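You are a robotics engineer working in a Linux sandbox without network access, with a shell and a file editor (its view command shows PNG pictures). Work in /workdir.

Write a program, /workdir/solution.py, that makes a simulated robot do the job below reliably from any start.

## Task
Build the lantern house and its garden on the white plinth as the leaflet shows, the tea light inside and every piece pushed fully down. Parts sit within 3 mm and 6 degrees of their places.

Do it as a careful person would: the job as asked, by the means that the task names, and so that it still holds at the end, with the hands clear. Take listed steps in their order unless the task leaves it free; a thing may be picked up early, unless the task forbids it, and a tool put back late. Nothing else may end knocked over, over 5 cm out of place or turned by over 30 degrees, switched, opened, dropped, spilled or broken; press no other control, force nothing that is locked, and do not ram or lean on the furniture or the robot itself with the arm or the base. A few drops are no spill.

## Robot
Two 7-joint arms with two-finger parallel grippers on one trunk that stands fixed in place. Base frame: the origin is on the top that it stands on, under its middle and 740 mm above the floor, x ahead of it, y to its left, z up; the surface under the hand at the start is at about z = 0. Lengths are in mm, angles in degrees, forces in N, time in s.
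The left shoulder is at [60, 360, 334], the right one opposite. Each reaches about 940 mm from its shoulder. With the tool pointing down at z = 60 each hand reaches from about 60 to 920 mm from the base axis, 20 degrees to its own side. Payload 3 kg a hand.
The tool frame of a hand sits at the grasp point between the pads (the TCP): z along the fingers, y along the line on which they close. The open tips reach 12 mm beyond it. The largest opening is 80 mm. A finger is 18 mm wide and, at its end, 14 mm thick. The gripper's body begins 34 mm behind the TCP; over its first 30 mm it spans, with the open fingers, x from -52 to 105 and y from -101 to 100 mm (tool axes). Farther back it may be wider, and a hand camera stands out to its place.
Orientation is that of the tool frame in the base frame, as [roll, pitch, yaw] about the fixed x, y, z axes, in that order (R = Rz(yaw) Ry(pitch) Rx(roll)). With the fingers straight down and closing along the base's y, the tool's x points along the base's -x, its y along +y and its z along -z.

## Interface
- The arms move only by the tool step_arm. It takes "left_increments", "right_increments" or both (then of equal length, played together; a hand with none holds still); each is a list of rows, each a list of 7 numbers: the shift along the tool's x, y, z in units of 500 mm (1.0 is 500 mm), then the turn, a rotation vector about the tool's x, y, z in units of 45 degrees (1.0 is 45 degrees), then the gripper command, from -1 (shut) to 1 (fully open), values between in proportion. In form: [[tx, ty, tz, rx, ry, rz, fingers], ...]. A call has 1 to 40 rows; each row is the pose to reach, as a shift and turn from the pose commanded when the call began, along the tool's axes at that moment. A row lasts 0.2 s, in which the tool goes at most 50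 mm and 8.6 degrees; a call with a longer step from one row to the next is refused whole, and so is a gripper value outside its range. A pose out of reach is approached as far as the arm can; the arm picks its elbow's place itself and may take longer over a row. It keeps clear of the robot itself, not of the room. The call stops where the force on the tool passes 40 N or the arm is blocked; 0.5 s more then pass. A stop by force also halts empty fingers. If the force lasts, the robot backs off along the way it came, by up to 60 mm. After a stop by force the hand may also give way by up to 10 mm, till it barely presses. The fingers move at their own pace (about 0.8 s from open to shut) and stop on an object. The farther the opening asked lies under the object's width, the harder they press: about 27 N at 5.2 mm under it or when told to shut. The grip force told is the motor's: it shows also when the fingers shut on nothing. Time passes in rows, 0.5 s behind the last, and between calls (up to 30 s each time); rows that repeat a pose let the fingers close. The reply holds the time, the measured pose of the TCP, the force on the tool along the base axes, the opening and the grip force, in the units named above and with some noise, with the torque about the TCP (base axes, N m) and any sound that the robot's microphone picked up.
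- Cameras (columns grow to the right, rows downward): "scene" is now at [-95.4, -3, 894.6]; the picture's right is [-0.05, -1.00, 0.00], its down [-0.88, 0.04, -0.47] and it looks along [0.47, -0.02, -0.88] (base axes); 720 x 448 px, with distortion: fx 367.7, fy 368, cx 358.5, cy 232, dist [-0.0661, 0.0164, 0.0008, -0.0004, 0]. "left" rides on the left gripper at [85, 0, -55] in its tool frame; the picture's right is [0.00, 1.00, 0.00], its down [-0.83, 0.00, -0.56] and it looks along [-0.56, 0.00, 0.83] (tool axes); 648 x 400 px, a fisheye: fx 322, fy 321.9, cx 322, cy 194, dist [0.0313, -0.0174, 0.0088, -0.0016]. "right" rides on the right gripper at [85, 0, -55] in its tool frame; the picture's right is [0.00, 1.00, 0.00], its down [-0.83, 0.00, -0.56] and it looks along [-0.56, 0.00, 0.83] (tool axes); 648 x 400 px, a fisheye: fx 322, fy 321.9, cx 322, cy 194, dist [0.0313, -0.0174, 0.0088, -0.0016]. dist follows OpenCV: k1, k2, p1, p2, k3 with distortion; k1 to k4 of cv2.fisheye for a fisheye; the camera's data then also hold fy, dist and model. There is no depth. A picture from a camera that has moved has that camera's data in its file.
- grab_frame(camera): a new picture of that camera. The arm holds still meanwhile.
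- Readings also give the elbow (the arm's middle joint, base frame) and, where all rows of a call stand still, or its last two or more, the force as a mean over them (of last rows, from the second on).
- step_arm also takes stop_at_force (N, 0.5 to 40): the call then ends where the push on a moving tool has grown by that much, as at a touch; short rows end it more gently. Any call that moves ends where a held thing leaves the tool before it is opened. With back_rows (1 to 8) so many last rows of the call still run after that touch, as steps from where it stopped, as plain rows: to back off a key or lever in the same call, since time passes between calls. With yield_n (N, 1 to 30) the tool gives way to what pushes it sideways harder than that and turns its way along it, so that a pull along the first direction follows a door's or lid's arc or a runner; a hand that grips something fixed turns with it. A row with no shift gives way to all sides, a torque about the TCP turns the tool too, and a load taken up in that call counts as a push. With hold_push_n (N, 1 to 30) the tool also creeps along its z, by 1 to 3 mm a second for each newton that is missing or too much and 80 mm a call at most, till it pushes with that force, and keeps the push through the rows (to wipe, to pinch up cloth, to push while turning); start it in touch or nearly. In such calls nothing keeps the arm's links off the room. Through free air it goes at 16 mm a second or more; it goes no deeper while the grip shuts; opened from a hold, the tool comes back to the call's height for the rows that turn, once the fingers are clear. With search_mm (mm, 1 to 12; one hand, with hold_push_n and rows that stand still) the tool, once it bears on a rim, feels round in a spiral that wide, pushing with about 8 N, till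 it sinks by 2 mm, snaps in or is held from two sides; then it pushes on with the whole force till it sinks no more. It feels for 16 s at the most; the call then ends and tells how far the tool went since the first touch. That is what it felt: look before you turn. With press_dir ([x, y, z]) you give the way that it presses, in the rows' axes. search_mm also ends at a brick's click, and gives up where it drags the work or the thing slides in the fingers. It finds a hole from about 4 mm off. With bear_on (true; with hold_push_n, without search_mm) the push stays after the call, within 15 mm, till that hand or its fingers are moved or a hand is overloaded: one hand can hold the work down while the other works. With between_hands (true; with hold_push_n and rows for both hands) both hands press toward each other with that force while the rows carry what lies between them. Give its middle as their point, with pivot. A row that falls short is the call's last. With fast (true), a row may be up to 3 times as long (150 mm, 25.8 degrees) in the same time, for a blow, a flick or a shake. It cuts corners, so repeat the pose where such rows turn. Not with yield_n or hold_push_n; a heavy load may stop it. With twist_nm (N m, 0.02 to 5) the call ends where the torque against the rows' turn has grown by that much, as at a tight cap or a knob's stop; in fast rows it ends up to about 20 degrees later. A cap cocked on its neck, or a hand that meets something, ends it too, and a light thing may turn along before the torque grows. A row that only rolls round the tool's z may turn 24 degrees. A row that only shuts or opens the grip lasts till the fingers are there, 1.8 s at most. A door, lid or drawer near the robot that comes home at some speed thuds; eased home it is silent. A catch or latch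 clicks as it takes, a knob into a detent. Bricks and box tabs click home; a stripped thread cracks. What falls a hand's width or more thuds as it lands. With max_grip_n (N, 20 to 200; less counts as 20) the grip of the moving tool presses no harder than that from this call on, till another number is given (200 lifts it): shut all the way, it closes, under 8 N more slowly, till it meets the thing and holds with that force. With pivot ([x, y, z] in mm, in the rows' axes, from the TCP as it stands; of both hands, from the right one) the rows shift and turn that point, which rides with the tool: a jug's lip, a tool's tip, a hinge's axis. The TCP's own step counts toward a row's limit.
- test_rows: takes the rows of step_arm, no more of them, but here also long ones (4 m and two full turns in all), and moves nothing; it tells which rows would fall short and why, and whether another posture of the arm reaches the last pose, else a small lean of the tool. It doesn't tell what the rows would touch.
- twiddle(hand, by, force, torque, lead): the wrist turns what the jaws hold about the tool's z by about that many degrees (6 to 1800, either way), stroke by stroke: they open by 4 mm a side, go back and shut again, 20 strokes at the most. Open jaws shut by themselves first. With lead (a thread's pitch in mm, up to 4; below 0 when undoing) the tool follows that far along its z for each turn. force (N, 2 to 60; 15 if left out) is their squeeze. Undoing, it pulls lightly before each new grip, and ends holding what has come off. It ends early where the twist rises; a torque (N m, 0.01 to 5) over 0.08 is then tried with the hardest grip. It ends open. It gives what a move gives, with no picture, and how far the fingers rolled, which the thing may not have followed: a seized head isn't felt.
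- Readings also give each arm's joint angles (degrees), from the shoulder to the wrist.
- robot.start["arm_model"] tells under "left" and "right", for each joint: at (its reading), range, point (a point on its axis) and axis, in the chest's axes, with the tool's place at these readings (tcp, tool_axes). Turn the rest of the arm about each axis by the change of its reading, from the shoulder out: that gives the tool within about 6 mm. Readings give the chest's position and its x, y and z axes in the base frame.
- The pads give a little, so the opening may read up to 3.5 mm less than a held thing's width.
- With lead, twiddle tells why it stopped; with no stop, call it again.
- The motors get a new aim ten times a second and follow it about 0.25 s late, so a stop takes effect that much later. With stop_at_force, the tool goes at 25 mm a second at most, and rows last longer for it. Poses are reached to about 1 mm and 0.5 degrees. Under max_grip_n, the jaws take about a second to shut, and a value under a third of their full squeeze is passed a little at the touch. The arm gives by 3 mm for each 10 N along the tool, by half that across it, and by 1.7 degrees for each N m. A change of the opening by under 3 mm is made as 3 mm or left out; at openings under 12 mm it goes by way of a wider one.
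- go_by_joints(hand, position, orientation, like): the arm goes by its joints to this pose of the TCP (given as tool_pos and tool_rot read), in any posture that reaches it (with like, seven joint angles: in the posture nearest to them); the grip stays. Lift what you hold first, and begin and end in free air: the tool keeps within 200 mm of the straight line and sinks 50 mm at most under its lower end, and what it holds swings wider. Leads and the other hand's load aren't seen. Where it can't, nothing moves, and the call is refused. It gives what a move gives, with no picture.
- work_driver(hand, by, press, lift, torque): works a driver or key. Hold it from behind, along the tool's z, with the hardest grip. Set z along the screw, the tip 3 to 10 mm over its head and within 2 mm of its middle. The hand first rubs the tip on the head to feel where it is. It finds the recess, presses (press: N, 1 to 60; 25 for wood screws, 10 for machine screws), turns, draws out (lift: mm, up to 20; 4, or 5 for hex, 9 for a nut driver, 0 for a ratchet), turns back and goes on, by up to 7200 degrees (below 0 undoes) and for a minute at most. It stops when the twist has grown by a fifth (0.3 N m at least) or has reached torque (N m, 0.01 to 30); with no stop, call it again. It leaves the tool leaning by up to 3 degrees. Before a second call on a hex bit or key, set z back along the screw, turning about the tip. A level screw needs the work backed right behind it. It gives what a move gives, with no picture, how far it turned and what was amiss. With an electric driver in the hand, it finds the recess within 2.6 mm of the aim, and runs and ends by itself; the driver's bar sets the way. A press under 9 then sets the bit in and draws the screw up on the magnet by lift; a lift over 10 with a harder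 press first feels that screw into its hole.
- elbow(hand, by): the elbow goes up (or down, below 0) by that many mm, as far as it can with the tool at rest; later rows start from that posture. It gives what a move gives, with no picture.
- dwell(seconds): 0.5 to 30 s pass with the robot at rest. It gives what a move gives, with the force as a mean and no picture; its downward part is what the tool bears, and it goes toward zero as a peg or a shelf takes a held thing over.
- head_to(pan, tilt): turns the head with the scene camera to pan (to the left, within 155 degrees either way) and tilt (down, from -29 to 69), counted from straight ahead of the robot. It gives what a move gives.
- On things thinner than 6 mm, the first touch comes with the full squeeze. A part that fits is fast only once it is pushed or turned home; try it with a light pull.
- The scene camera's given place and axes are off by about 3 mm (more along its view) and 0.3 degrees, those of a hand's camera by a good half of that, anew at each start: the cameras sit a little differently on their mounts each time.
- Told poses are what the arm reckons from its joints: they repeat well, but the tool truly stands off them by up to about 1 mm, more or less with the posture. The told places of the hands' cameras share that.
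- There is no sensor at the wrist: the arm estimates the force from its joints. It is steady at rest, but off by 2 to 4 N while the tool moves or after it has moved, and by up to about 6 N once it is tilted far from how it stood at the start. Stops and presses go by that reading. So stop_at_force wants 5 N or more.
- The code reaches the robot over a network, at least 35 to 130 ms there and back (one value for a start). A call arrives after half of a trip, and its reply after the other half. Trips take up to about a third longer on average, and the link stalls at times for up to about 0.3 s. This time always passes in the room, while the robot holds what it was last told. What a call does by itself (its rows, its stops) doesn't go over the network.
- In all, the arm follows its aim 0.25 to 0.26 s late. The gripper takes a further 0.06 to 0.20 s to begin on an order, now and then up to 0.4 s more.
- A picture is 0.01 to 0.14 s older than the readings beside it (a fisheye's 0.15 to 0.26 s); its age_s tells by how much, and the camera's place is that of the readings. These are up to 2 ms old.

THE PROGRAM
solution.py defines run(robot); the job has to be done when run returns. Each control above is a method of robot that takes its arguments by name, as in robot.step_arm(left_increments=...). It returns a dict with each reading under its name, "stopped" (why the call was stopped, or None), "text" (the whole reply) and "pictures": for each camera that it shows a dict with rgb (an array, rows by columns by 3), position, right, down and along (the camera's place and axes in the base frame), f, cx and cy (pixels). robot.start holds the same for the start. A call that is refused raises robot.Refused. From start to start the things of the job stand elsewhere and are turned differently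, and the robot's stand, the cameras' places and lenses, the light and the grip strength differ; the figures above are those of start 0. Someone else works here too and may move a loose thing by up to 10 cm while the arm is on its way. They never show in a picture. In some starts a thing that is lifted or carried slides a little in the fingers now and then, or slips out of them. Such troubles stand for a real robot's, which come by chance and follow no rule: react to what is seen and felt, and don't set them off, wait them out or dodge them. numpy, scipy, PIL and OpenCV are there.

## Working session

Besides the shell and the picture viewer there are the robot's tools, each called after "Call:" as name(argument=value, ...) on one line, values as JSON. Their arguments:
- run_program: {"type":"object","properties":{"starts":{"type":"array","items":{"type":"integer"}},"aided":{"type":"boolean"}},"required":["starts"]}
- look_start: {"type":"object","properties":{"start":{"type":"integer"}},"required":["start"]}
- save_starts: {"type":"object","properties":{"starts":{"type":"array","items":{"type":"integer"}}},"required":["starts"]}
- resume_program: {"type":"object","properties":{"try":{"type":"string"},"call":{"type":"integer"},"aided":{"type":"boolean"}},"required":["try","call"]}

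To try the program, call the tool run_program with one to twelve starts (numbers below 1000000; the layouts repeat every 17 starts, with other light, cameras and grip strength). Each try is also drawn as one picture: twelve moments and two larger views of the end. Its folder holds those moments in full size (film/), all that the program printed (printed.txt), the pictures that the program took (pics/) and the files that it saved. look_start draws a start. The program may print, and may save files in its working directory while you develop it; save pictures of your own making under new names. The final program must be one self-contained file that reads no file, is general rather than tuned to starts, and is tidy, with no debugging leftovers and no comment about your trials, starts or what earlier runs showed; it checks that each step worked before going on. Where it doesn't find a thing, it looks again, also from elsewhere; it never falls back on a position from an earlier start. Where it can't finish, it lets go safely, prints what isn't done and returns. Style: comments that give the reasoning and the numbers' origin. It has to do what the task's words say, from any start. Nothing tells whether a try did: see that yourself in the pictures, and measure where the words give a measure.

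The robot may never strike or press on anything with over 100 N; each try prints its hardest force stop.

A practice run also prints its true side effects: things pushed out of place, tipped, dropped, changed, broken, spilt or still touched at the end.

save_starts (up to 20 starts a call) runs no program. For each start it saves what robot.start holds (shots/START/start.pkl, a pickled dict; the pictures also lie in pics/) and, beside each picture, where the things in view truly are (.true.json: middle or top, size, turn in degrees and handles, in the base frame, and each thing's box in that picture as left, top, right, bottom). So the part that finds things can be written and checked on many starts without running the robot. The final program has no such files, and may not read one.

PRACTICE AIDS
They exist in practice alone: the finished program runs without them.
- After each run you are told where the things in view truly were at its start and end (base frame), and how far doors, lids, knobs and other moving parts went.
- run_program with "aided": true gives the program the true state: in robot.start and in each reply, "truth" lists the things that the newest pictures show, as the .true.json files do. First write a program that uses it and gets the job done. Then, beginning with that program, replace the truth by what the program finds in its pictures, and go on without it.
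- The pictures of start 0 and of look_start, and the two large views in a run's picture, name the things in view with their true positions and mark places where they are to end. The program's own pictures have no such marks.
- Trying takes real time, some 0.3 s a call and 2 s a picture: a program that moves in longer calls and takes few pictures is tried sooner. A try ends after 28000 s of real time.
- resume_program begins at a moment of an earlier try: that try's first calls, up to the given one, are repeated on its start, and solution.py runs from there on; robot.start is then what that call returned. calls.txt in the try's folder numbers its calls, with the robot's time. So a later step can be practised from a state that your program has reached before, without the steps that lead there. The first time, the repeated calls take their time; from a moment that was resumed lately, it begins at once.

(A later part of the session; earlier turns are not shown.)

```bash
cd /workdir; sed -n 400,770p dev/e_job.py
```

```text
            if not views or self.room.locate(thing, views, anywhere=True).edges < 0.45:
                break
            if norm(thing.centre - aim) < 50 and self.room.remeasure(thing, views):
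                return views
        return []

    def find(self, thing):
        """Seeks a thing where the scene camera suspects it, then with a hand camera all over the table."""
        room, floor = self.room, self.room.floor
        spots = sorted(SPOTS, key=lambda place: 0 if thing.pose is None else norm(place - thing.centre))
        room.floor = max(floor, 70)  # lying about unseen, a part may be as tall as that
        try:
            for place in [None, *spots]:
                thing.pose = None
                views = self.close_views(np.array([place]), 2, (330, 420), (62, 74)) if place else self.overview()
                if views and room.locate(thing, views, anywhere=True).edges > 0.35:
                    views = self.track(thing)
                    if views:
                        return views
        finally:
            room.floor = floor
        thing.pose = None
        room.carry_riders(thing)
        raise Trouble(f"the {thing.name} is not to be seen")

    def measure_hold(self, arm, views, also=()):
        """Finds how the part lies in the fingers now, since it may have slid. Other things are fitted along."""
        part, results = arm.load, []
        backdrops = self.room.backdrops(views, [part, *also])
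        patches, behind = Patches([(part.shape, np.eye(4))], 450), [backdrop.with_things(also) for backdrop in backdrops]

        def consider(guess):
            part.pose = guess
            loose = {part: (arm.tool, IN_HAND), **{thing: (thing.pose, ON_TABLE) for thing in also}}
            results.append((fit(backdrops, loose)[part], part.pose))
            results.sort(key=lambda result: -result[0].merit)

        consider(arm.tool @ arm.hold)
        for spread in (1, 2.5, 4):
            if results[0][0].edges < 0.8:
                consider(climb(patches, behind, arm.tool @ arm.hold, arm.tool, np.multiply(spread, (3, 0, 3, 0, 6, 0))))
        for sunk in range(3, 16, 3):  # colour is no guide where a white part is seen against the robot
            if results[0][0].edges < 0.65:
                consider(raised(arm.tool @ arm.hold, -sunk))
        for _ in range(6):  # the two edges of a rim can be mistaken for each other, so the fit starts again near by
            if results[0][0].edges < 0.8:
                consider(arm.tool @ twist(0.4 * RANDOM.normal(size=6) * IN_HAND) @ inverse(arm.tool) @ results[0][1])
        verdict, part.pose = results[0]
        self.verdict = verdict  # DEV
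        if not verdict.good:
            raise Trouble(f"the {part.name} is not to be made out in the fingers")
        arm.hold = inverse(arm.tool) @ part.pose


# ---------------------------------------------------------------------------
# The job
# ---------------------------------------------------------------------------

class Job:
    def __init__(self, robot):
        self.robot, self.room = robot, Room()
        left, right = self.arms = [Arm(robot, name, self.room) for name in ("left", "right")]
        left.other, right.other = right, left
        self.eyes = Eyes(robot, self.room, self.arms)
        self.knocked = False  # whether what stands on the plinth may have been knocked since it was checked

    def open_steps(self):
        seated = self.room.riders(self.room.plinth)
        return [(kind, seat) for kind, seat in STEPS if not any(part.place is seat for part in seated)]

    def persist(self, action, tries):
        for remaining in reversed(range(tries)):
            try:
                return action()
            except (Trouble, self.robot.Refused) as trouble:
                if not remaining:
                    raise
                print(f"Trying again, as {trouble}.")

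    def build(self):
        self.persist(self.eyes.survey, 3)
        for _ in range(len(STEPS) + 5):  # a part that is knocked out of its seat takes a further step
            self.persist(self.step, 15)
            if not self.open_steps():
                self.persist(self.eyes.inspect, 2)
            if not self.open_steps():
                return
        raise Trouble("the parts do not stay in their places")

    def step(self):
        """Brings the next part into its seat, from whatever state the last try has left."""
        for arm in self.arms:
            if arm.load is not None and not arm.grips():
                self.follow_fall(arm)
        self.eyes.refresh()
        if self.knocked:
            self.knocked = False
            self.eyes.inspect()
        kind, seat = self.open_steps()[0]
        self.make_way(kind, seat)
        arm = next((arm for arm in self.arms if arm.load is not None), None) or self.pick(kind, seat)
        if arm.load.kind is not kind:
            self.set_down(arm)
            raise Trouble(f"the {kind.name} has to go in first")
        while arm.load is not None:
            arm.check_grip()
            arm.tries += 1
            if arm.tries > 4:
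                self.set_down(arm)
                raise Trouble(f"the {kind.name} needs a new grip")
            way = way_to_seat(arm, arm.load, arm.hold, arm.grip_width, seat)
            for _ in range(3):
                given, taken = plan_pass(arm, seat, way.cost)
                if taken.arm is None:
                    break
                arm = self.pass_on(given, taken)
                way = way_to_seat(arm, arm.load, arm.hold, arm.grip_width, seat)
            if way.cost == np.inf:
                self.set_down(arm)
                raise Trouble(f"the {kind.name} lay badly in the fingers")
            self.put_in(way, seat)

    def make_way(self, kind, seat):
        """Turns the head if its bracket keeps both hands from the seat."""
        room, costs = self.room, {}
        if norm((room.plinth.pose @ seat)[:2, 3]) < HEAD_REACH:
            part = next(part for part in room.parts if part.kind is kind and part.base is not room.plinth)
            for pan in (0, 90, -90):
                if min(costs.values(), default=np.inf) > 12:
                    room.head = pose(yaw=pan)
                    costs[pan] = min((cost for arm in self.arms for cost, _ in seating_grips(arm, part, seat)),
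                                     default=np.inf)
            room.head = np.eye(4)
            self.eyes.turn_head(min(costs, key=costs.get))

    def follow_fall(self, arm):
        """Finds a part that has slipped out, beginning under the hand."""
        part = arm.forget_load()
        part.pose = self.room.settled(part, part.pose[None], at_rest=True)[0]
        self.knocked |= norm(part.centre - self.room.plinth.centre) < 220
        arm.fingers(80 if arm.tool[2, 3] > 220 else 20)
        arm.rise()
        self.eyes.examine(part)

    def pick(self, kind, seat):
        parts = [part for part in self.room.parts if part.kind is kind and part.base is not self.room.plinth]
        # One that has left its holder comes first, as it may lie in the way.
        for part in sorted(parts, key=lambda part: part.base is not None):
            views = self.eyes.examine(part)
            way = plan_pick(self.arms, part, seat)
            if way.cost < np.inf:
                break
        else:
            if part.base is None:
                self.shove(part)
            raise Trouble(f"there was no room to grip the {kind.name}")
        arm, planned = way.arm, part.pose
        arm.other.park()
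        self.approach(way)
        # Someone may have moved it while the arm was on its way.
        last = self.eyes.look(arm.name)
        (self.room.sits if part.base else self.room.remeasure)(part, views + last)
        verdict = judge(part, self.room.backdrops(last, [part]))
        self.last = verdict  # DEV
        if verdict.edges < 0.35 or kind.apart(planned, part.pose)[0] > 5:
            arm.line(way.goals[0], 15)
            raise Trouble(f"the {part.name} has moved")
        self.take(way, part)
        arm.line(raised(arm.tool, 20), 5)
        arm.rise()
        arm.check_grip()
        return arm

    def shove(self, part):
        """Pushes a part gently out of a tight spot."""
        x, y, _ = part.centre
        if np.hypot(x, y) < HEAD_REACH:  # its bracket is turned crosswise
            self.eyes.park_arms()
            self.eyes.turn_head(round(np.degrees(np.arctan2(y, x))) % 180 - 90)
        way = plan_shove(self.arms, part)
        if way.cost < np.inf:
            arm, (above, start, _, end) = way.arm, way.goals[-4:]
            arm.other.park()
            arm.fingers(0)
            arm.travel(way.posture)
            arm.move(above, 15)
            arm.line(start, 4, stop_at_force=5)
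            if apart(arm.tool, start)[0] < 3:
                arm.line(raised(end, arm.tool[2, 3] - start[2, 3]), 4, stop_at_force=5)
                arm.line(pose(*3 * unit(start[:3, 3] - end[:3, 3])) @ arm.tool)
            arm.line(raised(arm.tool, HOVER), 8)

    def approach(self, way):
        """Goes to a way's last pose but one."""
        if way.cost == np.inf:
            raise Trouble("there is no free way for the hand")
        if way.opening:
            way.arm.fingers(way.opening)
        way.arm.travel(way.posture)
        way.arm.move(way.goals[-2], 15)

    def take(self, way, part):
        arm, goal = way.arm, part.pose @ inverse(way.hold)
        start = arm.tool
        arm.move(goal @ pose(z=-35), 15)
        arm.line(goal, 5, stop_at_force=8)
        miss = between(goal, arm.tool)
        if norm(miss[:3]) > 3:
            arm.line(start, 10)
            raise Trouble(f"the fingers met something on their way to the {part.name}")
        arm.fingers(0)
        part.base, arm.grip_width = None, way.width
        if not arm.grips():
            arm.fingers(way.opening)
            arm.line(start, 10)
            raise Trouble(f"the fingers missed the {part.name}")
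        # Closing centres the part and squares it to the pads.
        arm.load, arm.hold, arm.tries = part, twist(-miss * [1, 0, 1, 0, 1, 0]) @ way.hold, 0
        part.held = True

    def pass_on(self, given, taken):
        """Hands the held part to the other arm, and gives that arm."""
        giver, taker, part = given.arm, taken.arm, given.arm.load
        giver.travel(given.posture)
        giver.check_grip()
        self.approach(taken)
        views = self.eyes.look(giver.name, taker.name)
        try:
            giver.check_grip()
            self.eyes.measure_hold(giver, views)
            self.take(taken, part)
        except Trouble:
            taker.line(taken.goals[0], 15)
            raise
        giver.load = None
        giver.fingers(giver.width + LET_GO)
        giver.move(giver.tool @ pose(z=-STANDOFF), 10)
        taker.line(taker.tool @ pose(z=-STANDOFF), 15)
        giver.travel(giver.parked)
        taker.check_grip()
        return taker

    def put_in(self, way, seat):
        """Seats the held part and checks it. If it has slid too far for this way, it stays in the hand."""
        self.approach(way)
        arm, plinth = way.arm, self.room.plinth
        part, arm.hold = arm.load, way.hold
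        arm.check_grip()
        arm.rehearse(way.goals[-1])
        # The hand's own camera sees a plate only edge on, so the other hand's watches it from the side.
        with arm.supposing(claims=list(arm.chain.solve(way.goals[-1], arm.posture[None], 12)[0])):
            watched = self.eyes.aim(arm.other, part.points, (250, 290, 340, 400), (28, 20, 38),
                                    lambda toward: -3 * min(abs(toward @ arm.tool[:3, 1]), 0.7), part)
        cameras = [arm.other.name, arm.name] if watched else [arm.name]
        for _ in range(2):
            views = self.eyes.look(*cameras)
            arm.check_grip()
            if not self.room.remeasure(plinth, views):
                raise Trouble("the plinth has moved")
            self.eyes.measure_hold(arm, views, [plinth])
            self.room.carry_riders(plinth)
            goal = plinth.pose @ seat @ inverse(arm.hold)
            distance, angle = apart(goal, way.goals[-1])
            tight = tightness(self.room.fine_points(part, goal[:3, 3], 260), arm.width + LET_GO, [goal], 0.3)
            if distance > 12 or angle > 5 or tight == np.inf:
                print('  slid')  # DEV
                return arm.other.park()
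            if self.insert(arm, goal):
                break
            arm.line(raised(arm.tool, way.goals[-2][2, 3] - arm.tool[2, 3]), 4)
        else:
            self.knocked = True
            raise Trouble(f"the {part.name} does not go in")
        arm.forget_load()
        part.base, part.place = plinth, seat
        arm.fingers(arm.width + LET_GO)
        arm.line(raised(arm.tool, STANDOFF), 8)
        if not self.room.sits(part, self.eyes.look(*cameras)):
            arm.rise()
            self.eyes.examine(part)
        arm.other.park()
        if part.base is None:
            raise Trouble(f"the {part.name} does not sit in its place")

    def insert(self, arm, goal):
        """Lowers the part and pushes it home; tells whether it went all the way down."""
        kind, down = arm.load.kind, (-goal[2, :3]).tolist()
        along, across = 1.5 * (goal @ arm.hold)[:3, :2].T
        # A search spiral (None) finds a fixed slot, but drags a loose one along, which is then tried for from either
        # side. It also tilts a tall part on a peg in the fingers, so with a round part it comes last.
        asides = [along, -along, across, -across, None] if kind.turns > 2 else [None, across, -across]

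        def height():
            return arm.tool[2, 3] - goal[2, 3]

        def lift_to(aside):
            arm.line(raised(arm.tool, 4), 2)
            arm.line(raised(pose(*aside) @ goal, height()), 2)

        def lower():
            arm.line(raised(arm.tool, -max(height(), 0)), 4, stop_at_force=6)

        arm.move(raised(goal, kind.entry + 15), 10)
        arm.move(raised(goal, kind.entry + 3), 4)
        arm.line(goal, 4, stop_at_force=6)
        while height() > 2.5:
            # The plinth slides from about 5 N on, so the part is coaxed in with no more than that.
            before = height()
            arm.follow([arm.tool] * 8, hold_push_n=5, press_dir=down)
            if height() < before - 1:
                lower()
            elif not asides:
                lift_to([0, 0, 0])
                return False
            elif (aside := asides.pop(0)) is None:
                arm.follow([arm.tool] * 3, hold_push_n=8, search_mm=3, press_dir=down)
            else:
                lift_to(aside)
                lower()
            arm.check_grip()
        # The arm gives by 3 mm for 10 N, so aiming that much too deep, slowly, is a firm push without a blow.
        aim = min(height(), 0) - 3
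        arm.line(raised(arm.tool, aim - height()), 1)
        home = height() < 2.5
        arm.line(raised(arm.tool, height() - aim - 1), 1)  # rows count from the aim, so this leaves a light push
        return home

    def set_down(self, arm):
        """Lays the part on an open spot of the table and lets go of it."""
        room, part = self.room, arm.load
        spots = GROUND[::10, ::10].reshape(-1, 3)
        spots = spots[room.from_edge(spots) > 150]
        space = np.minimum(cKDTree(room.points()[:, :2]).query(spots[:, :2])[0], 120)
        low, best = apply(DOWN, arm.outline())[:, 2].min(), Way()
        for cost, x, y in sorted(zip(norm(spots - arm.tool[:3, 3], axis=1) / 100 + (120 - space) / 8, *spots.T[:2]))[:150]:
            cost += abs(y) / 200  # best where both arms reach it
            if cost + 1 < best.cost:
                goal = pose(x, y, -low, yaw=RANDOM.normal() * 60) @ DOWN
                goals = arm.way_in([raised(goal, HOVER), goal])
                strain, posture = arm.best_posture(goals)
                cost += strain + tightness(room.fine_points(part, goal[:3, 3], 260), 80, [raised(goal, 3)])
                best = cheapest([best, Way(cost, posture, goals, arm)])
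        self.approach(best)
        arm.line(raised(best.goals[-1], 1), 2, stop_at_force=5)
        arm.forget_load()
        arm.fingers(arm.width + 30)
        arm.line(raised(arm.tool, STANDOFF), 8)

    def stand_back(self):
        """Lets go of whatever is held and takes the hands clear."""
        for arm in sorted(self.arms, key=lambda arm: arm.load is not None):
            with contextlib.suppress(Trouble, self.robot.Refused):
                if arm.load is not None and arm.grips():
                    arm.rise()
                    self.set_down(arm)
                arm.park()


def run(robot):
    job = Job(robot)
    try:
        job.build()
        report = "The lantern house and its garden are built."
    except (Trouble, robot.Refused) as trouble:
        report = f"Stopped, as {trouble}. Not done: {', '.join(kind.name for kind, _ in job.open_steps())}."
    job.stand_back()
    print(report)
```

```bash
cd /workdir; cat dev/c_view.py dev/c_fit.py dev/c_room.py
```

```text
# ---------------------------------------------------------------------------
# Cameras and their pictures
# ---------------------------------------------------------------------------

def tints(rgb):
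    """log(red / green), log(blue / green) and log(grey level); the 6 keeps dark grain from swamping them."""
    logs = np.log(np.float32(rgb) + 6)
    return logs[..., 0] - logs[..., 1], logs[..., 2] - logs[..., 1], logs.mean(-1)


def white_balance(pixels):
    """The channel gains under which the table's, the wood's and the neutral tint are all most frequent."""
    red, blue, _ = tints(pixels[(pixels.max(1) < 250) & (pixels.min(1) > 40)])
    bins = np.linspace(-0.605, 0.605, 122)
    counts = np.sqrt(cv2.GaussianBlur(np.histogram2d(red, blue, [bins, bins])[0], (0, 0), 1.5))
    votes = 0
    for material in ("table", "wood", "white"):
        row, column = (60 + round(100 * tint) for tint in COLOURS[material][:2])
        votes = votes + counts[row - 20:row + 21, column - 20:column + 21]
    red, blue = (np.array(np.unravel_index(votes.argmax(), votes.shape)) - 20) / 100
    return np.exp((red + blue) / 3 - np.float32([red, 0, blue])).astype(np.float32)


def colour_match(rgb):
    """For each pixel, how well each material explains it, from 0 to 1 (the best one)."""
    red, blue, level = tints(rgb)
    grain = 2.5 * np.exp(-level)
    likelihoods = []
    for own_red, own_blue, dark, bright in COLOURS.values():
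        # Gloss and blur wash a tint out, so anything from 0.7 to 1.15 times it passes.
        strength = float(np.hypot(own_red, own_blue)) + 1e-6
        share = np.clip((red * own_red + blue * own_blue) / strength ** 2, 0.7, 1.15)
        off_tint = np.hypot(red - share * own_red, blue - share * own_blue) / (0.02 + 0.1 * strength + grain)
        off_level = (level - np.clip(level, *np.log(np.float32([dark + 6, bright + 6])))) / 0.2
        likelihoods.append(1 / (1 + (off_tint ** 2 + off_level ** 2) / 4) ** 3)
    match = likelihoods / np.maximum(np.max(likelihoods, 0), 0.1)
    return np.ascontiguousarray(np.moveaxis(match, 0, -1))


TINT = np.array([colour[:2] for colour in COLOURS.values()])
LEVEL = np.array([np.log(np.add(colour[2:], 6)).mean() for colour in COLOURS.values()])


class Camera:
    """A lens, and how its true place differs from the told one."""

    def __init__(self, name, picture):
        self.name, self.fisheye = name, picture["model"] == "fisheye"
        self.focal = np.array([picture["f"], picture["fy"]])
        self.middle = np.array([picture["cx"], picture["cy"]])
        self.dist = np.array(picture["dist"], float)
        self.correction = np.eye(4)
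        self.doubt = np.array([3, 3, 6, 0.3, 0.3, 0.3]) * (0.55 if self.fisheye else 1)  # as stated for the mounts
        self.size = np.array(picture["rgb"].shape[1::-1])
        pixels = np.stack(np.meshgrid(*map(np.arange, self.size)), -1)
        plane = ((pixels - self.middle) / self.focal).reshape(-1, 1, 2)
        plane = (cv2.fisheye if self.fisheye else cv2).undistortPoints(plane, np.eye(3), self.dist)
        self.rays = unit(np.dstack([plane.reshape(pixels.shape), np.ones(pixels.shape[:2])])).astype(np.float32)
        self.lit = self.rays[..., 2] > np.cos(np.radians(61))  # a fisheye's corners are black beyond that
        self.gains = white_balance(picture["rgb"][self.lit])

    def project(self, points):
        """Pixels of points that are given in the camera's axes."""
        k, plane, ahead = self.dist, points[..., :2], points[..., 2:]
        if self.fisheye:
            radius = norm(plane, axis=-1, keepdims=True) + 1e-9
            angle = np.arctan2(radius, ahead)
            s = np.minimum(angle, 1.4) ** 2
            plane = plane * angle * (1 + s * (k[0] + s * (k[1] + s * (k[2] + s * k[3])))) / radius
        else:
            plane = np.clip(plane / np.maximum(ahead, 1), -2, 2)
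            s = (plane ** 2).sum(-1, keepdims=True)
            skew = k[[3, 2]]
            plane = plane * (1 + s * (k[0] + s * (k[1] + s * k[4])) + 2 * (plane @ skew)[..., None]) + s * skew
        return plane * self.focal + self.middle

    def index(self, pixels):
        """Rows and columns of these pixels; off the picture, those of its border."""
        nearest = np.clip(pixels + 0.5, 0, self.size - 1).astype(int)
        return nearest[..., 1], nearest[..., 0]


class Drawing:
    """What a view should show: for each pixel the material and its distance."""

    def __init__(self, view, room, things):
        self.view = view
        rays = view.camera.rays @ view.pose[:3, :3].T.astype(np.float32)
        self.depth = np.float32(view.eye[2]) / np.maximum(-rays[..., 2], 1e-3)
        ground = view.eye + rays * self.depth[..., None]
        self.material = room.on_table(ground).astype(np.uint8) * MATERIALS.index("table")
        for thing in things:
            self.add(thing.shape, thing.pose)
        for shape, place in view.robot:
            self.add(shape, place)
        self.depth[~view.camera.lit] = self.depth[:2] = self.depth[-2:] = self.depth[:, :2] = self.depth[:, -2:] = 0

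    def match(self, index):
        """How well the drawing explains the picture's colour at these pixels."""
        material = self.material[index]
        return np.maximum(self.view.match[(*index, material)], 0.6 * (material < 2))

    def with_things(self, things):
        drawing = copy.copy(self)
        drawing.depth, drawing.material = self.depth.copy(), self.material.copy()
        for thing in things:
            drawing.add(thing.shape, thing.pose)
        return drawing

    def add(self, shape, place):
        camera, local = self.view.camera, inverse(self.view.pose) @ place
        normals = shape.normal @ local[:3, :3].T
        offsets = (normals * apply(local, shape.anchor)).sum(1)
        for face in np.flatnonzero(offsets < 0):
            outline = apply(local, shape.outlines[face])
            ranges = norm(outline, axis=1)
            if (outline[:, 2] / ranges).max() < 0.35:
                continue
            pixels = camera.project(outline)
            low, high = np.maximum(pixels.min(0), 0).astype(int), np.minimum(pixels.max(0) + 2, camera.size).astype(int)
            if (high <= low).any():
                continue
            window = np.s_[low[1]:high[1], low[0]:high[0]]
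            mask = cv2.fillPoly(np.zeros((high - low)[::-1], np.uint8), [np.int32((pixels - low) * 16)], 1, shift=4)
            depth = offsets[face] / np.minimum(camera.rays[window] @ normals[face], -1e-6)
            # At a grazing face's border the plane's depth runs off, so it is kept within the face's own.
            depth = np.clip(depth, ranges.min() - np.ptp(outline, axis=0).max() / 2, ranges.max())
            nearer = (mask > 0) & (depth < self.depth[window] + 0.01)
            self.depth[window][nearer] = depth[nearer]
            self.material[window][nearer] = shape.material[face]


class View:
    """One picture, where it was taken from, and the parts of the robot that stood in it."""

    def __init__(self, camera, picture, robot):
        self.camera, self.robot = camera, robot
        self.told = frame(picture["position"], np.array(picture["along"]), picture["right"])
        self.correction = np.eye(4)  # the arm's own error in this posture
        # Where one channel is clipped all are, so that overexposed white stays white.
        self.rgb = np.minimum(picture["rgb"] * camera.gains, 255 * camera.gains.min())
        # Light (about the square of the grey level) blurs evenly across an edge, so edges are sought in it.
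        self.contrast = np.dstack([(self.rgb @ np.float32([0.3, 0.59, 0.11])) ** 2, *tints(self.rgb)[:2]])
        self.match = colour_match(cv2.GaussianBlur(self.rgb, (0, 0), 0.5))

    @property
    def pose(self):
        return self.told @ self.camera.correction @ self.correction

    @property
    def eye(self):
        return self.pose[:3, 3]

    def project(self, points):
        return self.camera.project(apply(inverse(self.pose), points))


# ---------------------------------------------------------------------------
# Fitting shapes to pictures: coarsely by colour, finely by edges
# ---------------------------------------------------------------------------

class Patches:
    """A fair sample of the surface of some shapes, for scoring many poses at once."""

    def __init__(self, placed_shapes, count):
        columns = [(apply(place, shape.point), shape.normal[shape.face] @ place[:3, :3].T, shape.area,
                    shape.material[shape.face]) for shape, place in placed_shapes]
        point, normal, area, material = map(np.concatenate, zip(*columns))
        # A rare material tells more per area than a common one, so it is drawn more often and weighs more.
        rarity = area.sum() / np.bincount(material, area)[material]
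        odds = np.cumsum(area * rarity ** 0.5)
        chosen = np.searchsorted(odds, (np.arange(count) + RANDOM.random(count)) / count * odds[-1])
        self.point, self.normal, self.material = point[chosen], normal[chosen], material[chosen]
        self.weight = rarity[chosen] ** -0.2 / (rarity[chosen] ** -0.2).sum()

    def seen(self, poses, backdrop):
        """Each patch's visible weight, its colour match, and that of what would be seen without it."""
        view, camera = backdrop.view, backdrop.view.camera
        local = inverse(view.pose) @ poses
        points = apply(local, self.point)
        ranges = norm(points, axis=-1)
        facing = -(points * (self.normal @ np.swapaxes(local[..., :3, :3], -1, -2))).sum(-1) / ranges
        index = camera.index(camera.project(points))
        weight = self.weight * np.maximum(facing, 0) * (ranges < backdrop.depth[index] + 3)
        return weight, view.match[(*index, self.material)], backdrop.match(index)

    def gain(self, poses, backdrops):
        """How much better each pose explains the pictures than the backdrops alone do."""
        total = 0
        for backdrop in backdrops:
            weight, own, rival = self.seen(poses, backdrop)
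            total = total + (weight * (own - np.clip(rival, 0.35, 0.9))).sum(-1)
        return total


def climb(patches, backdrops, guess, pivot, spread, settle=lambda poses: poses):
    """The best pose by colour near a guess (cross-entropy search); spread is in the pivot's axes."""
    middle, width = np.zeros(6), np.array(spread, float)
    for _ in range(7):
        steps = middle + RANDOM.normal(size=(130, 6)) * width
        steps[0] = middle
        poses = settle(pivot @ twist(steps) @ inverse(pivot) @ guess)
        best = np.argsort(-patches.gain(poses, backdrops))[:12]
        middle, width = steps[best[:6]].mean(0), 0.3 * width + 0.7 * steps[best].std(0)
    return poses[best[0]]


def edge_response(profile, inner, outer):
    """Along profiles of light and tint, how much each step looks like one from the inner to the outer material."""
    level = np.sqrt(np.abs(profile[..., 0]).mean(1, keepdims=True))
    change = profile[:, 4:] - profile[:, :-4]
    light, tint = change[..., 0] / (2 * level * (level + 25) + 1), change[..., 1:] * (level / (level + 25))[..., None]
    known = (outer >= 2)[:, None]
    due_level, due_tint = (LEVEL[outer] - LEVEL[inner])[:, None], (TINT[outer] - TINT[inner])[:, None]
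    # Shade can make either side the darker one, unless the materials' levels lie far apart.
    by_level = known & (np.abs(due_level) > 1.2)
    by_tint = known & ~by_level & (norm(due_tint, axis=-1) > 0.12)
    light = np.where(by_level & (light * due_level < 0), 0, light)
    toward = (tint * unit(due_tint)).sum(-1)
    agreement = np.where(by_tint, np.clip(0.5 + 4 * toward / (norm(due_tint, axis=-1) + 0.01), 0.15, 1), 1)
    # The cameras blur colour more than light, so its say is capped.
    tint = np.where(known, np.maximum(toward, 0) * by_tint, 0.7 * norm(tint, axis=-1))
    return np.hypot(light, 0.15 * np.tanh(tint / 0.1)) * agreement


class Edges:
    """A thing's visible edges in one view, each paired with the likeliest edge of the picture across it."""

    def __init__(self, thing, drawing, reach):
        self.thing, self.view = thing, drawing.view
        inner, outer = self.choose(drawing)
        if len(inner):
            self.pair(inner, outer, reach)
        else:
            self.offset = self.clarity = np.zeros(0)

    def choose(self, drawing):
        shape, camera = self.thing.shape, self.view.camera
        local = inverse(self.view.pose) @ self.thing.pose
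        facing = ((inverse(local)[:3, 3] - shape.anchor) * shape.normal).sum(1) > 0
        own, other = shape.edge_face, shape.edge_neighbour
        crease = (other > own) & facing[other] & ((shape.normal[own] * shape.normal[other]).sum(1) < 0.4)
        live = facing[own] & (crease | (other < 0) | ~facing[other] | (shape.material[own] != shape.material[other]))
        points = apply(local, shape.edge_point[live])
        pixels, ranges = camera.project(points), norm(points, axis=1)
        along = camera.project(points + shape.edge_way[live] @ local[:3, :3].T) - pixels
        outward = unit(along)[:, ::-1] * [-1, 1]
        inside, outside = camera.index(pixels - 1.2 * outward), camera.index(pixels + 1.6 * outward)
        inner, outer = drawing.material[inside], drawing.material[outside]
        slack = 2 + 3 * ranges / camera.focal[0]
        keep = ((inner == shape.material[own[live]])
                & ((inner != outer) | crease[live] | (drawing.depth[outside] > ranges + slack))
                & (np.minimum(drawing.depth[inside] + 4, drawing.depth[outside]) > ranges - slack))
        # The faint edge between a dark face and a narrow rim would be taken for the strong one beside it.
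        faint = ((other >= 0) & facing[other])[live] & ((inner == outer) | (np.maximum(LEVEL[inner], LEVEL[outer]) < 4.1))
        keep &= ~faint | ((drawing.material[camera.index(pixels - 4.5 * outward)] == inner)
                          & (drawing.material[camera.index(pixels + 4.5 * outward)] == outer))
        self.point, self.pixel, self.outward = shape.edge_point[live][keep], pixels[keep], outward[keep]
        self.weight = np.minimum(1, shape.edge_length[live] * norm(along, axis=1) / 4)[keep]
        return inner[keep], outer[keep]

    def pair(self, inner, outer, reach):
        steps = np.arange(-reach - 1.5, reach + 1.6, 0.5)
        line = self.pixel[:, None] + steps[:, None] * self.outward[:, None]
        sideways = self.outward[:, None, ::-1] * [-1, 1]
        profile = sum(cv2.remap(self.view.contrast, np.float32(line + side * sideways), None, cv2.INTER_CUBIC,
                                borderMode=cv2.BORDER_REPLICATE) for side in (-1, 0, 1)) / 3
        response = edge_response(profile, inner, outer)
        before, peak, after = response[:, :-2], response[:, 1:-1], response[:, 2:]
        steps = steps[3:-3]
        merit = np.sqrt(peak) * np.exp(-0.5 * (steps / reach) ** 2) * ((peak >= before) & (peak > after))
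        best = np.arange(len(merit)), merit.argmax(1)
< truncated lines 275-327 >
...                  key.correction = twist(state[own])


@dataclass
class Verdict:
    """How well a thing's pose agrees with some pictures."""
    seen: float    # the share of it that is in sight, in the best picture
    colour: float  # the share of that which has the right colour
    gain: float    # by how much that beats the backdrop's share
    edges: float   # the share of its edges that the pictures show within a pixel

    @property
    def merit(self):
        return self.colour + self.gain + 4 * self.edges

    @property
    def good(self):
        """Gloss or shade can spoil most of a face's colour, so very clear edges make up for that."""
        return self.seen > 0.25 and self.edges > 0.55 and self.colour > (0.2 if self.edges > 0.8 else 0.4)


def judge(thing, backdrops):
    patches = Patches([(thing.shape, np.eye(4))], 800)
    shares, colour, edge = [], np.zeros(3), np.zeros(2)
    for backdrop in backdrops:
        drawing = backdrop.with_things([thing])
        weight, own, _ = patches.seen(thing.pose, drawing)
        rival = patches.seen(thing.pose, backdrop)[2]
        toward = unit(spot(inverse(thing.pose), backdrop.view.eye) - patches.point)
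        shares.append(weight.sum() / (patches.weight @ np.maximum((toward * patches.normal).sum(1), 0)))
        colour += [weight.sum(), weight @ own, weight @ rival]
        edges = Edges(thing, drawing, 2)
        edge += [edges.weight.sum(), edges.weight @ (edges.clarity * np.exp(-(edges.offset / 1.1) ** 4))]
    return Verdict(max(shares), colour[1] / (colour[0] + 1e-6), (colour[1] - colour[2]) / (colour[0] + 1e-6),
                   edge[1] / (edge[0] + 1))


def fit(backdrops, loose):
    """Adjusts the things and judges each. All views but the last may be off by their camera's doubt."""
    views = [backdrop.view for backdrop in backdrops]
    adjust(backdrops, loose, {view: view.camera.doubt for view in views[:-1]})
    verdicts = {thing: judge(thing, [backdrop.with_things(set(loose) - {thing}) for backdrop in backdrops])
                for thing in loose}
    for view in views:
        view.correction = np.eye(4)
    return verdicts


# ---------------------------------------------------------------------------
# The room: what stands where, and how it is found
# ---------------------------------------------------------------------------

# Doubts about a pose: shift along x, y, z in mm, then turn about them in degrees.
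ON_TABLE = (4, 4, 0.1, 0.03, 0.03, 2)
AT_REST = (4, 4, 1.5, 2, 2, 5)
ASKEW = (4, 4, 4, 6, 6, 6)
CELL = 4  # of the map of all that the arms can reach
GROUND = np.stack(np.meshgrid(np.arange(-100, 900, CELL), np.arange(-800, 800, CELL), [0], indexing="ij"), -1)[:, :, 0]


def cells(points):
    cell = np.clip((points[..., :2] - GROUND[0, 0, :2]) / CELL + 0.5, 0, np.array(GROUND.shape[:2]) - 1).astype(int)
    return cell[..., 0], cell[..., 1]


class Thing:
    def __init__(self, kind, base=None, place=None):
        self.kind, self.shape, self.name = kind, kind.shape, kind.name
        self.pose = None                      # None while it is lost
        self.base, self.place = base, place   # the board or plinth that it sits in, and where
        self.held = False

    @property
    def centre(self):
        return spot(self.pose, self.shape.centre)

    @property
    def points(self):
        return apply(self.pose, self.shape.sparse)


class Room:
    def __init__(self):
        self.plinth, self.leaflet = Thing(PLINTH), Thing(LEAFLET)
        self.boards = [Thing(kind) for kind, _ in BOARDS]
        self.bases = [self.plinth, *self.boards, self.leaflet]
        self.parts = [Thing(kind, base, pose(x, y, 8, yaw=90))
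                      for base, (_, holders) in zip(self.boards, BOARDS) for kind, x, y, _ in holders]
        self.parts += [Thing(kind) for kind in (ROOF, SNOWMAN, CHIMNEY, TEA_LIGHT)]
        self.table = np.ones(GROUND.shape[:2], bool)
        self.inland = np.ones(GROUND.shape[:2])  # how far each cell lies within the table's edge
        # Until the table has been seen, the hands keep above the tallest thing, the leaflet.
        self.floor, self.wall = 280.0, np.inf
        self.head = np.eye(4)

    def known(self, but=()):
        return [thing for thing in self.bases + self.parts if thing.pose is not None and thing not in but]

    def riders(self, base):
        return [part for part in self.parts if part.base is base]

    def points(self):
        return np.vstack([apply(self.head, HEAD)] + [thing.points for thing in self.known() if not thing.held])

    def fine_points(self, but, place, radius):
        things = [apply(thing.pose, thing.shape.dense) for thing in self.known([but])]
        points = np.vstack([apply(self.head, HEAD), FEET, *things])
        return points[norm(points - place, axis=1) < radius]

    def inside(self, points):
        """How far points are above the table and short of the wall behind it."""
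        return np.minimum(points[..., 2] - self.floor, self.wall - points[..., 0])

    def from_edge(self, points):
        return self.inland[cells(points)]

    def on_table(self, points):
        return self.table[cells(points)]

    def possible(self, thing):
        """False in its twin's place, off the table and behind the leaflet, whose print shows the parts too."""
        if thing in self.parts and self.leaflet.pose is not None:
            _, y, z = spot(inverse(self.leaflet.pose @ SHEET), thing.centre)
            if (abs(y) < 210 and z < 0) or not self.on_table(thing.centre):
                return False
        return all(twin.kind is not thing.kind or norm(twin.centre - thing.centre) > 4 for twin in self.known([thing]))

    def settled(self, thing, poses, at_rest):
        """The poses raised out of the table, the boards and the plinth; at rest, also lowered onto them."""
        corners = apply(poses, thing.shape.corners)
        ground = np.zeros(corners.shape[:2])
        for base, top in zip(self.bases, (18, 8, 8)):
            if base.pose is not None and thing in self.parts:
                over = np.abs(apply(inverse(base.pose), corners)) < base.shape.corners.max(0)
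                ground[over[..., 0] & over[..., 1]] = top
        poses[:, 2, 3] -= (corners[..., 2] - ground).min(1, initial=np.inf if at_rest else 0)
        return poses

    def backdrops(self, views, without):
        return [Drawing(view, self, self.known(without)) for view in views]

    def find_table(self, view):
        """The table is the oblong round the large blue areas, less the robot's stands; the wall is at its far edge."""
        index = view.camera.index(view.project(GROUND))
        visible = Drawing(view, self, []).depth[index] > norm(GROUND - view.eye, axis=-1) - 20
        blue = cv2.GaussianBlur(view.match[(*index, MATERIALS.index("table"))] * visible, (0, 0), 2) > 0.6
        _, labels, stats, _ = cv2.connectedComponentsWithStats(cv2.morphologyEx(np.uint8(blue), cv2.MORPH_OPEN, np.ones((9, 9))))
        large = (labels > 0) & (stats[labels, cv2.CC_STAT_AREA] * CELL ** 2 > 150 ** 2)
        if not large.any():
            raise Trouble("the table is not in sight")
        corners = cv2.boxPoints(cv2.minAreaRect(cv2.findNonZero(np.uint8(large))))
        top = cv2.fillConvexPoly(np.zeros(large.shape, np.uint8), np.int32(corners.round()), 1)
        self.inland = CELL * cv2.distanceTransform(np.pad(top, 1), cv2.DIST_L2, 5)[1:-1, 1:-1]
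        self.wall = GROUND[top.sum(1) * CELL > 600, 0, 0].max(initial=500)
        for outline in STANDS:
            cv2.fillPoly(top, [np.int32(cells(np.array(outline))[::-1]).T.copy()], 0)
        self.table = top > 0

    def seeds(self, kind, backdrops, heights):
        """Places over the table where the kind's colours show and nothing known explains them, the likeliest first."""
        places, votes = GROUND[:, :, None] + np.outer(heights, [0, 0, 1]), 0
        blur = max(kind.shape.radius / 2.5, 14) / CELL
        for backdrop in backdrops:
            view = backdrop.view
            index = view.camera.index(view.project(places))
            visible = self.table[..., None] & (backdrop.depth[index] > norm(places - view.eye, axis=-1) - 20)
            rival = backdrop.match(index)
            signs = [visible * np.maximum(view.match[(*index, MATERIALS.index(name))] - rival, 0) for name in kind.telltales]
            # A patch of the kind's size counts, a much wider one does not.
            blobs = [cv2.GaussianBlur(sign, (0, 0), blur) - cv2.GaussianBlur(sign, (0, 0), 2.5 * blur) for sign in signs]
            votes = votes + np.prod(np.maximum(blobs, 0) + 0.002, 0).reshape(visible.shape) ** (1 / len(signs))
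        places, votes, seeds = places[self.table].reshape(-1, 3), votes[self.table].ravel(), []
        for _ in range(4):
            seeds.append(places[votes.argmax()])
            votes[norm(places[:, :2] - seeds[-1][:2], axis=1) < kind.shape.radius + 15] = 0
        return seeds

    def guesses(self, thing, patches, backdrops, at_rest):
        """The likeliest few, unlike each other, of many ways that the thing could lie round the seeds."""
        kind, count = thing.kind, 900 if at_rest else 6000
        steps, guesses = RANDOM.normal(size=(count, 6)) * (5 + kind.shape.radius / 7), []
        if at_rest:
            steps[:, 3:] = np.linspace([0, 0, -180], [0, 0, 180], count)
            rests = np.array([pose(roll=roll, pitch=pitch) for roll, pitch in kind.rests])[np.arange(count) % len(kind.rests)]
            seeds = zip(self.seeds(kind, backdrops, [min(kind.shape.centre[2] + 4, 25)]), (4, 2, 2, 1))
        else:
            steps[:, 3:] = Rotation.from_quat(RANDOM.normal(size=(count, 4))).as_rotvec(degrees=True)
            rests, seeds = np.eye(4), zip(self.seeds(kind, backdrops, range(10, 140, 18)), (10, 2))
        for seed, share in seeds:
            poses, chosen = pose(*seed) @ twist(steps) @ rests @ pose(*-kind.shape.centre), []
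            poses = self.settled(thing, poses, at_rest)
            gains = patches.gain(poses, backdrops) - ~self.on_table(poses[:, :3, 3])
            for i in np.argsort(-gains)[:60]:
                if len(chosen) < share and all(kind.apart(poses[i], other)[1] > 45 for other in chosen):
                    chosen.append(poses[i])
            guesses += chosen
        return guesses

    def locate(self, thing, views, anywhere=False):
        """Gives a thing the pose that fits the views best, near its last one or anywhere, and tells how well it fits."""
        riders, last, loose = self.riders(thing), thing.pose, thing in self.parts
        backdrops = self.backdrops(views, [thing] + riders)
        shapes = [(thing.shape, np.eye(4))] + [(rider.shape, rider.place) for rider in riders]
        patches, results = Patches(shapes, 450), []

        def consider(guess, spread=None, at_rest=True):
            if spread:
                guess = climb(patches, backdrops, guess, pose(*spot(guess, thing.shape.centre)), spread,
                              lambda poses: self.settled(thing, poses, at_rest))
            thing.pose = guess
            self.carry_riders(thing)
            doubt = (AT_REST if at_rest else ASKEW) if loose else ON_TABLE
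            verdict = fit([backdrop.with_things(riders) for backdrop in backdrops],
                          {thing: (pose(*thing.centre), doubt)})[thing]
            if not self.possible(thing):
                verdict.edges = 0
            results.append((verdict.merit + 10 * patches.gain(thing.pose, backdrops) / len(views), verdict, thing.pose))
            results.sort(key=lambda result: (not result[1].good, -result[0]))

        def unsure():
            return not results[0][1].good or results[0][1].edges < 0.75

        shift = 3 + thing.shape.radius / 15
        if last is not None:
            consider(last if loose else pose(*last[:2, 3], yaw=heading(last)))
            if unsure():
                consider(last, (5, 5, 0, 0, 0, 3), not loose)
        if anywhere:
            tilt = 12 * (thing.shape.radius < 45) + 4 * loose  # a part may lie over a board's edge
            for guess in self.guesses(thing, Patches(shapes, 160), backdrops, at_rest=True):
                consider(guess, (shift, shift, 0, tilt, tilt, 12))
            if loose and len(views) > 1 and unsure():  # one that has fallen may lean on anything
                for guess in self.guesses(thing, Patches(shapes, 160), backdrops, at_rest=False):
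                    consider(guess, (shift, shift, shift, 14, 14, 14), at_rest=False)
                for _, _, guess in results[:3]:
                    consider(guess, (3, 3, 3, 6, 6, 6), at_rest=False)
            if thing.kind in (PLINTH, CHIMNEY):  # these look much alike when turned
                consider(results[0][2] @ pose(yaw=180 / thing.kind.turns))
        self.results = results  # DEV
        _, verdict, thing.pose = results[0]
        if thing.kind.turns > 2:  # a round part that lies is gripped from its x side
            thing.pose = frame(thing.pose[:3, 3], thing.pose[:3, 2], [0.05, 0, 1])
        self.carry_riders(thing)
        return verdict

    def remeasure(self, thing, views, anywhere=False):
        """Tells whether the views show a thing; only then is its pose changed."""
        last = thing.pose
        found = self.locate(thing, views, anywhere).good
        thing.pose = thing.pose if found else last
        self.carry_riders(thing)
        return found

    def stays(self, thing, views):
        """False if a thing should show in the views and does not. From afar, thin parts show few of their edges."""
        verdict = judge(thing, self.backdrops(views, [thing]))
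        return verdict.seen < 0.4 or verdict.edges > (0.3 if thing in self.parts else 0.5)

    def sits(self, part, views):
        """Whether a part sits in its place, by a little less than the 3 mm and 6 degrees allowed; None if unclear."""
        base = part.base
        self.remeasure(base, views)
        backdrops = self.backdrops(views, [part, base])

        def measure(doubt):
            return fit(backdrops, {part: (pose(*part.centre), doubt), base: (base.pose, ON_TABLE)})[part], part.pose

        # It is taken to stand upright and fully down, unless another pose fits clearly better.
        verdict, measured = measure(ON_TABLE)
        if verdict.edges < 0.75 and self.remeasure(part, views):
            free = measure(AT_REST)
            if free[0].edges > verdict.edges + 0.08:
                verdict, measured = free
        self.carry_riders(base)
        distance, angle = part.kind.apart(measured, part.pose)
        self.last = verdict, between(part.pose, measured), distance  # DEV
        if verdict.good:
            part.pose = measured
            return bool(distance < 2.5 and angle < 5)
        return False if verdict.seen > 0.4 and verdict.edges < 0.4 else None

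    def carry_riders(self, base):
        for rider in self.riders(base):
            rider.pose = None if base.pose is None else base.pose @ rider.place
```

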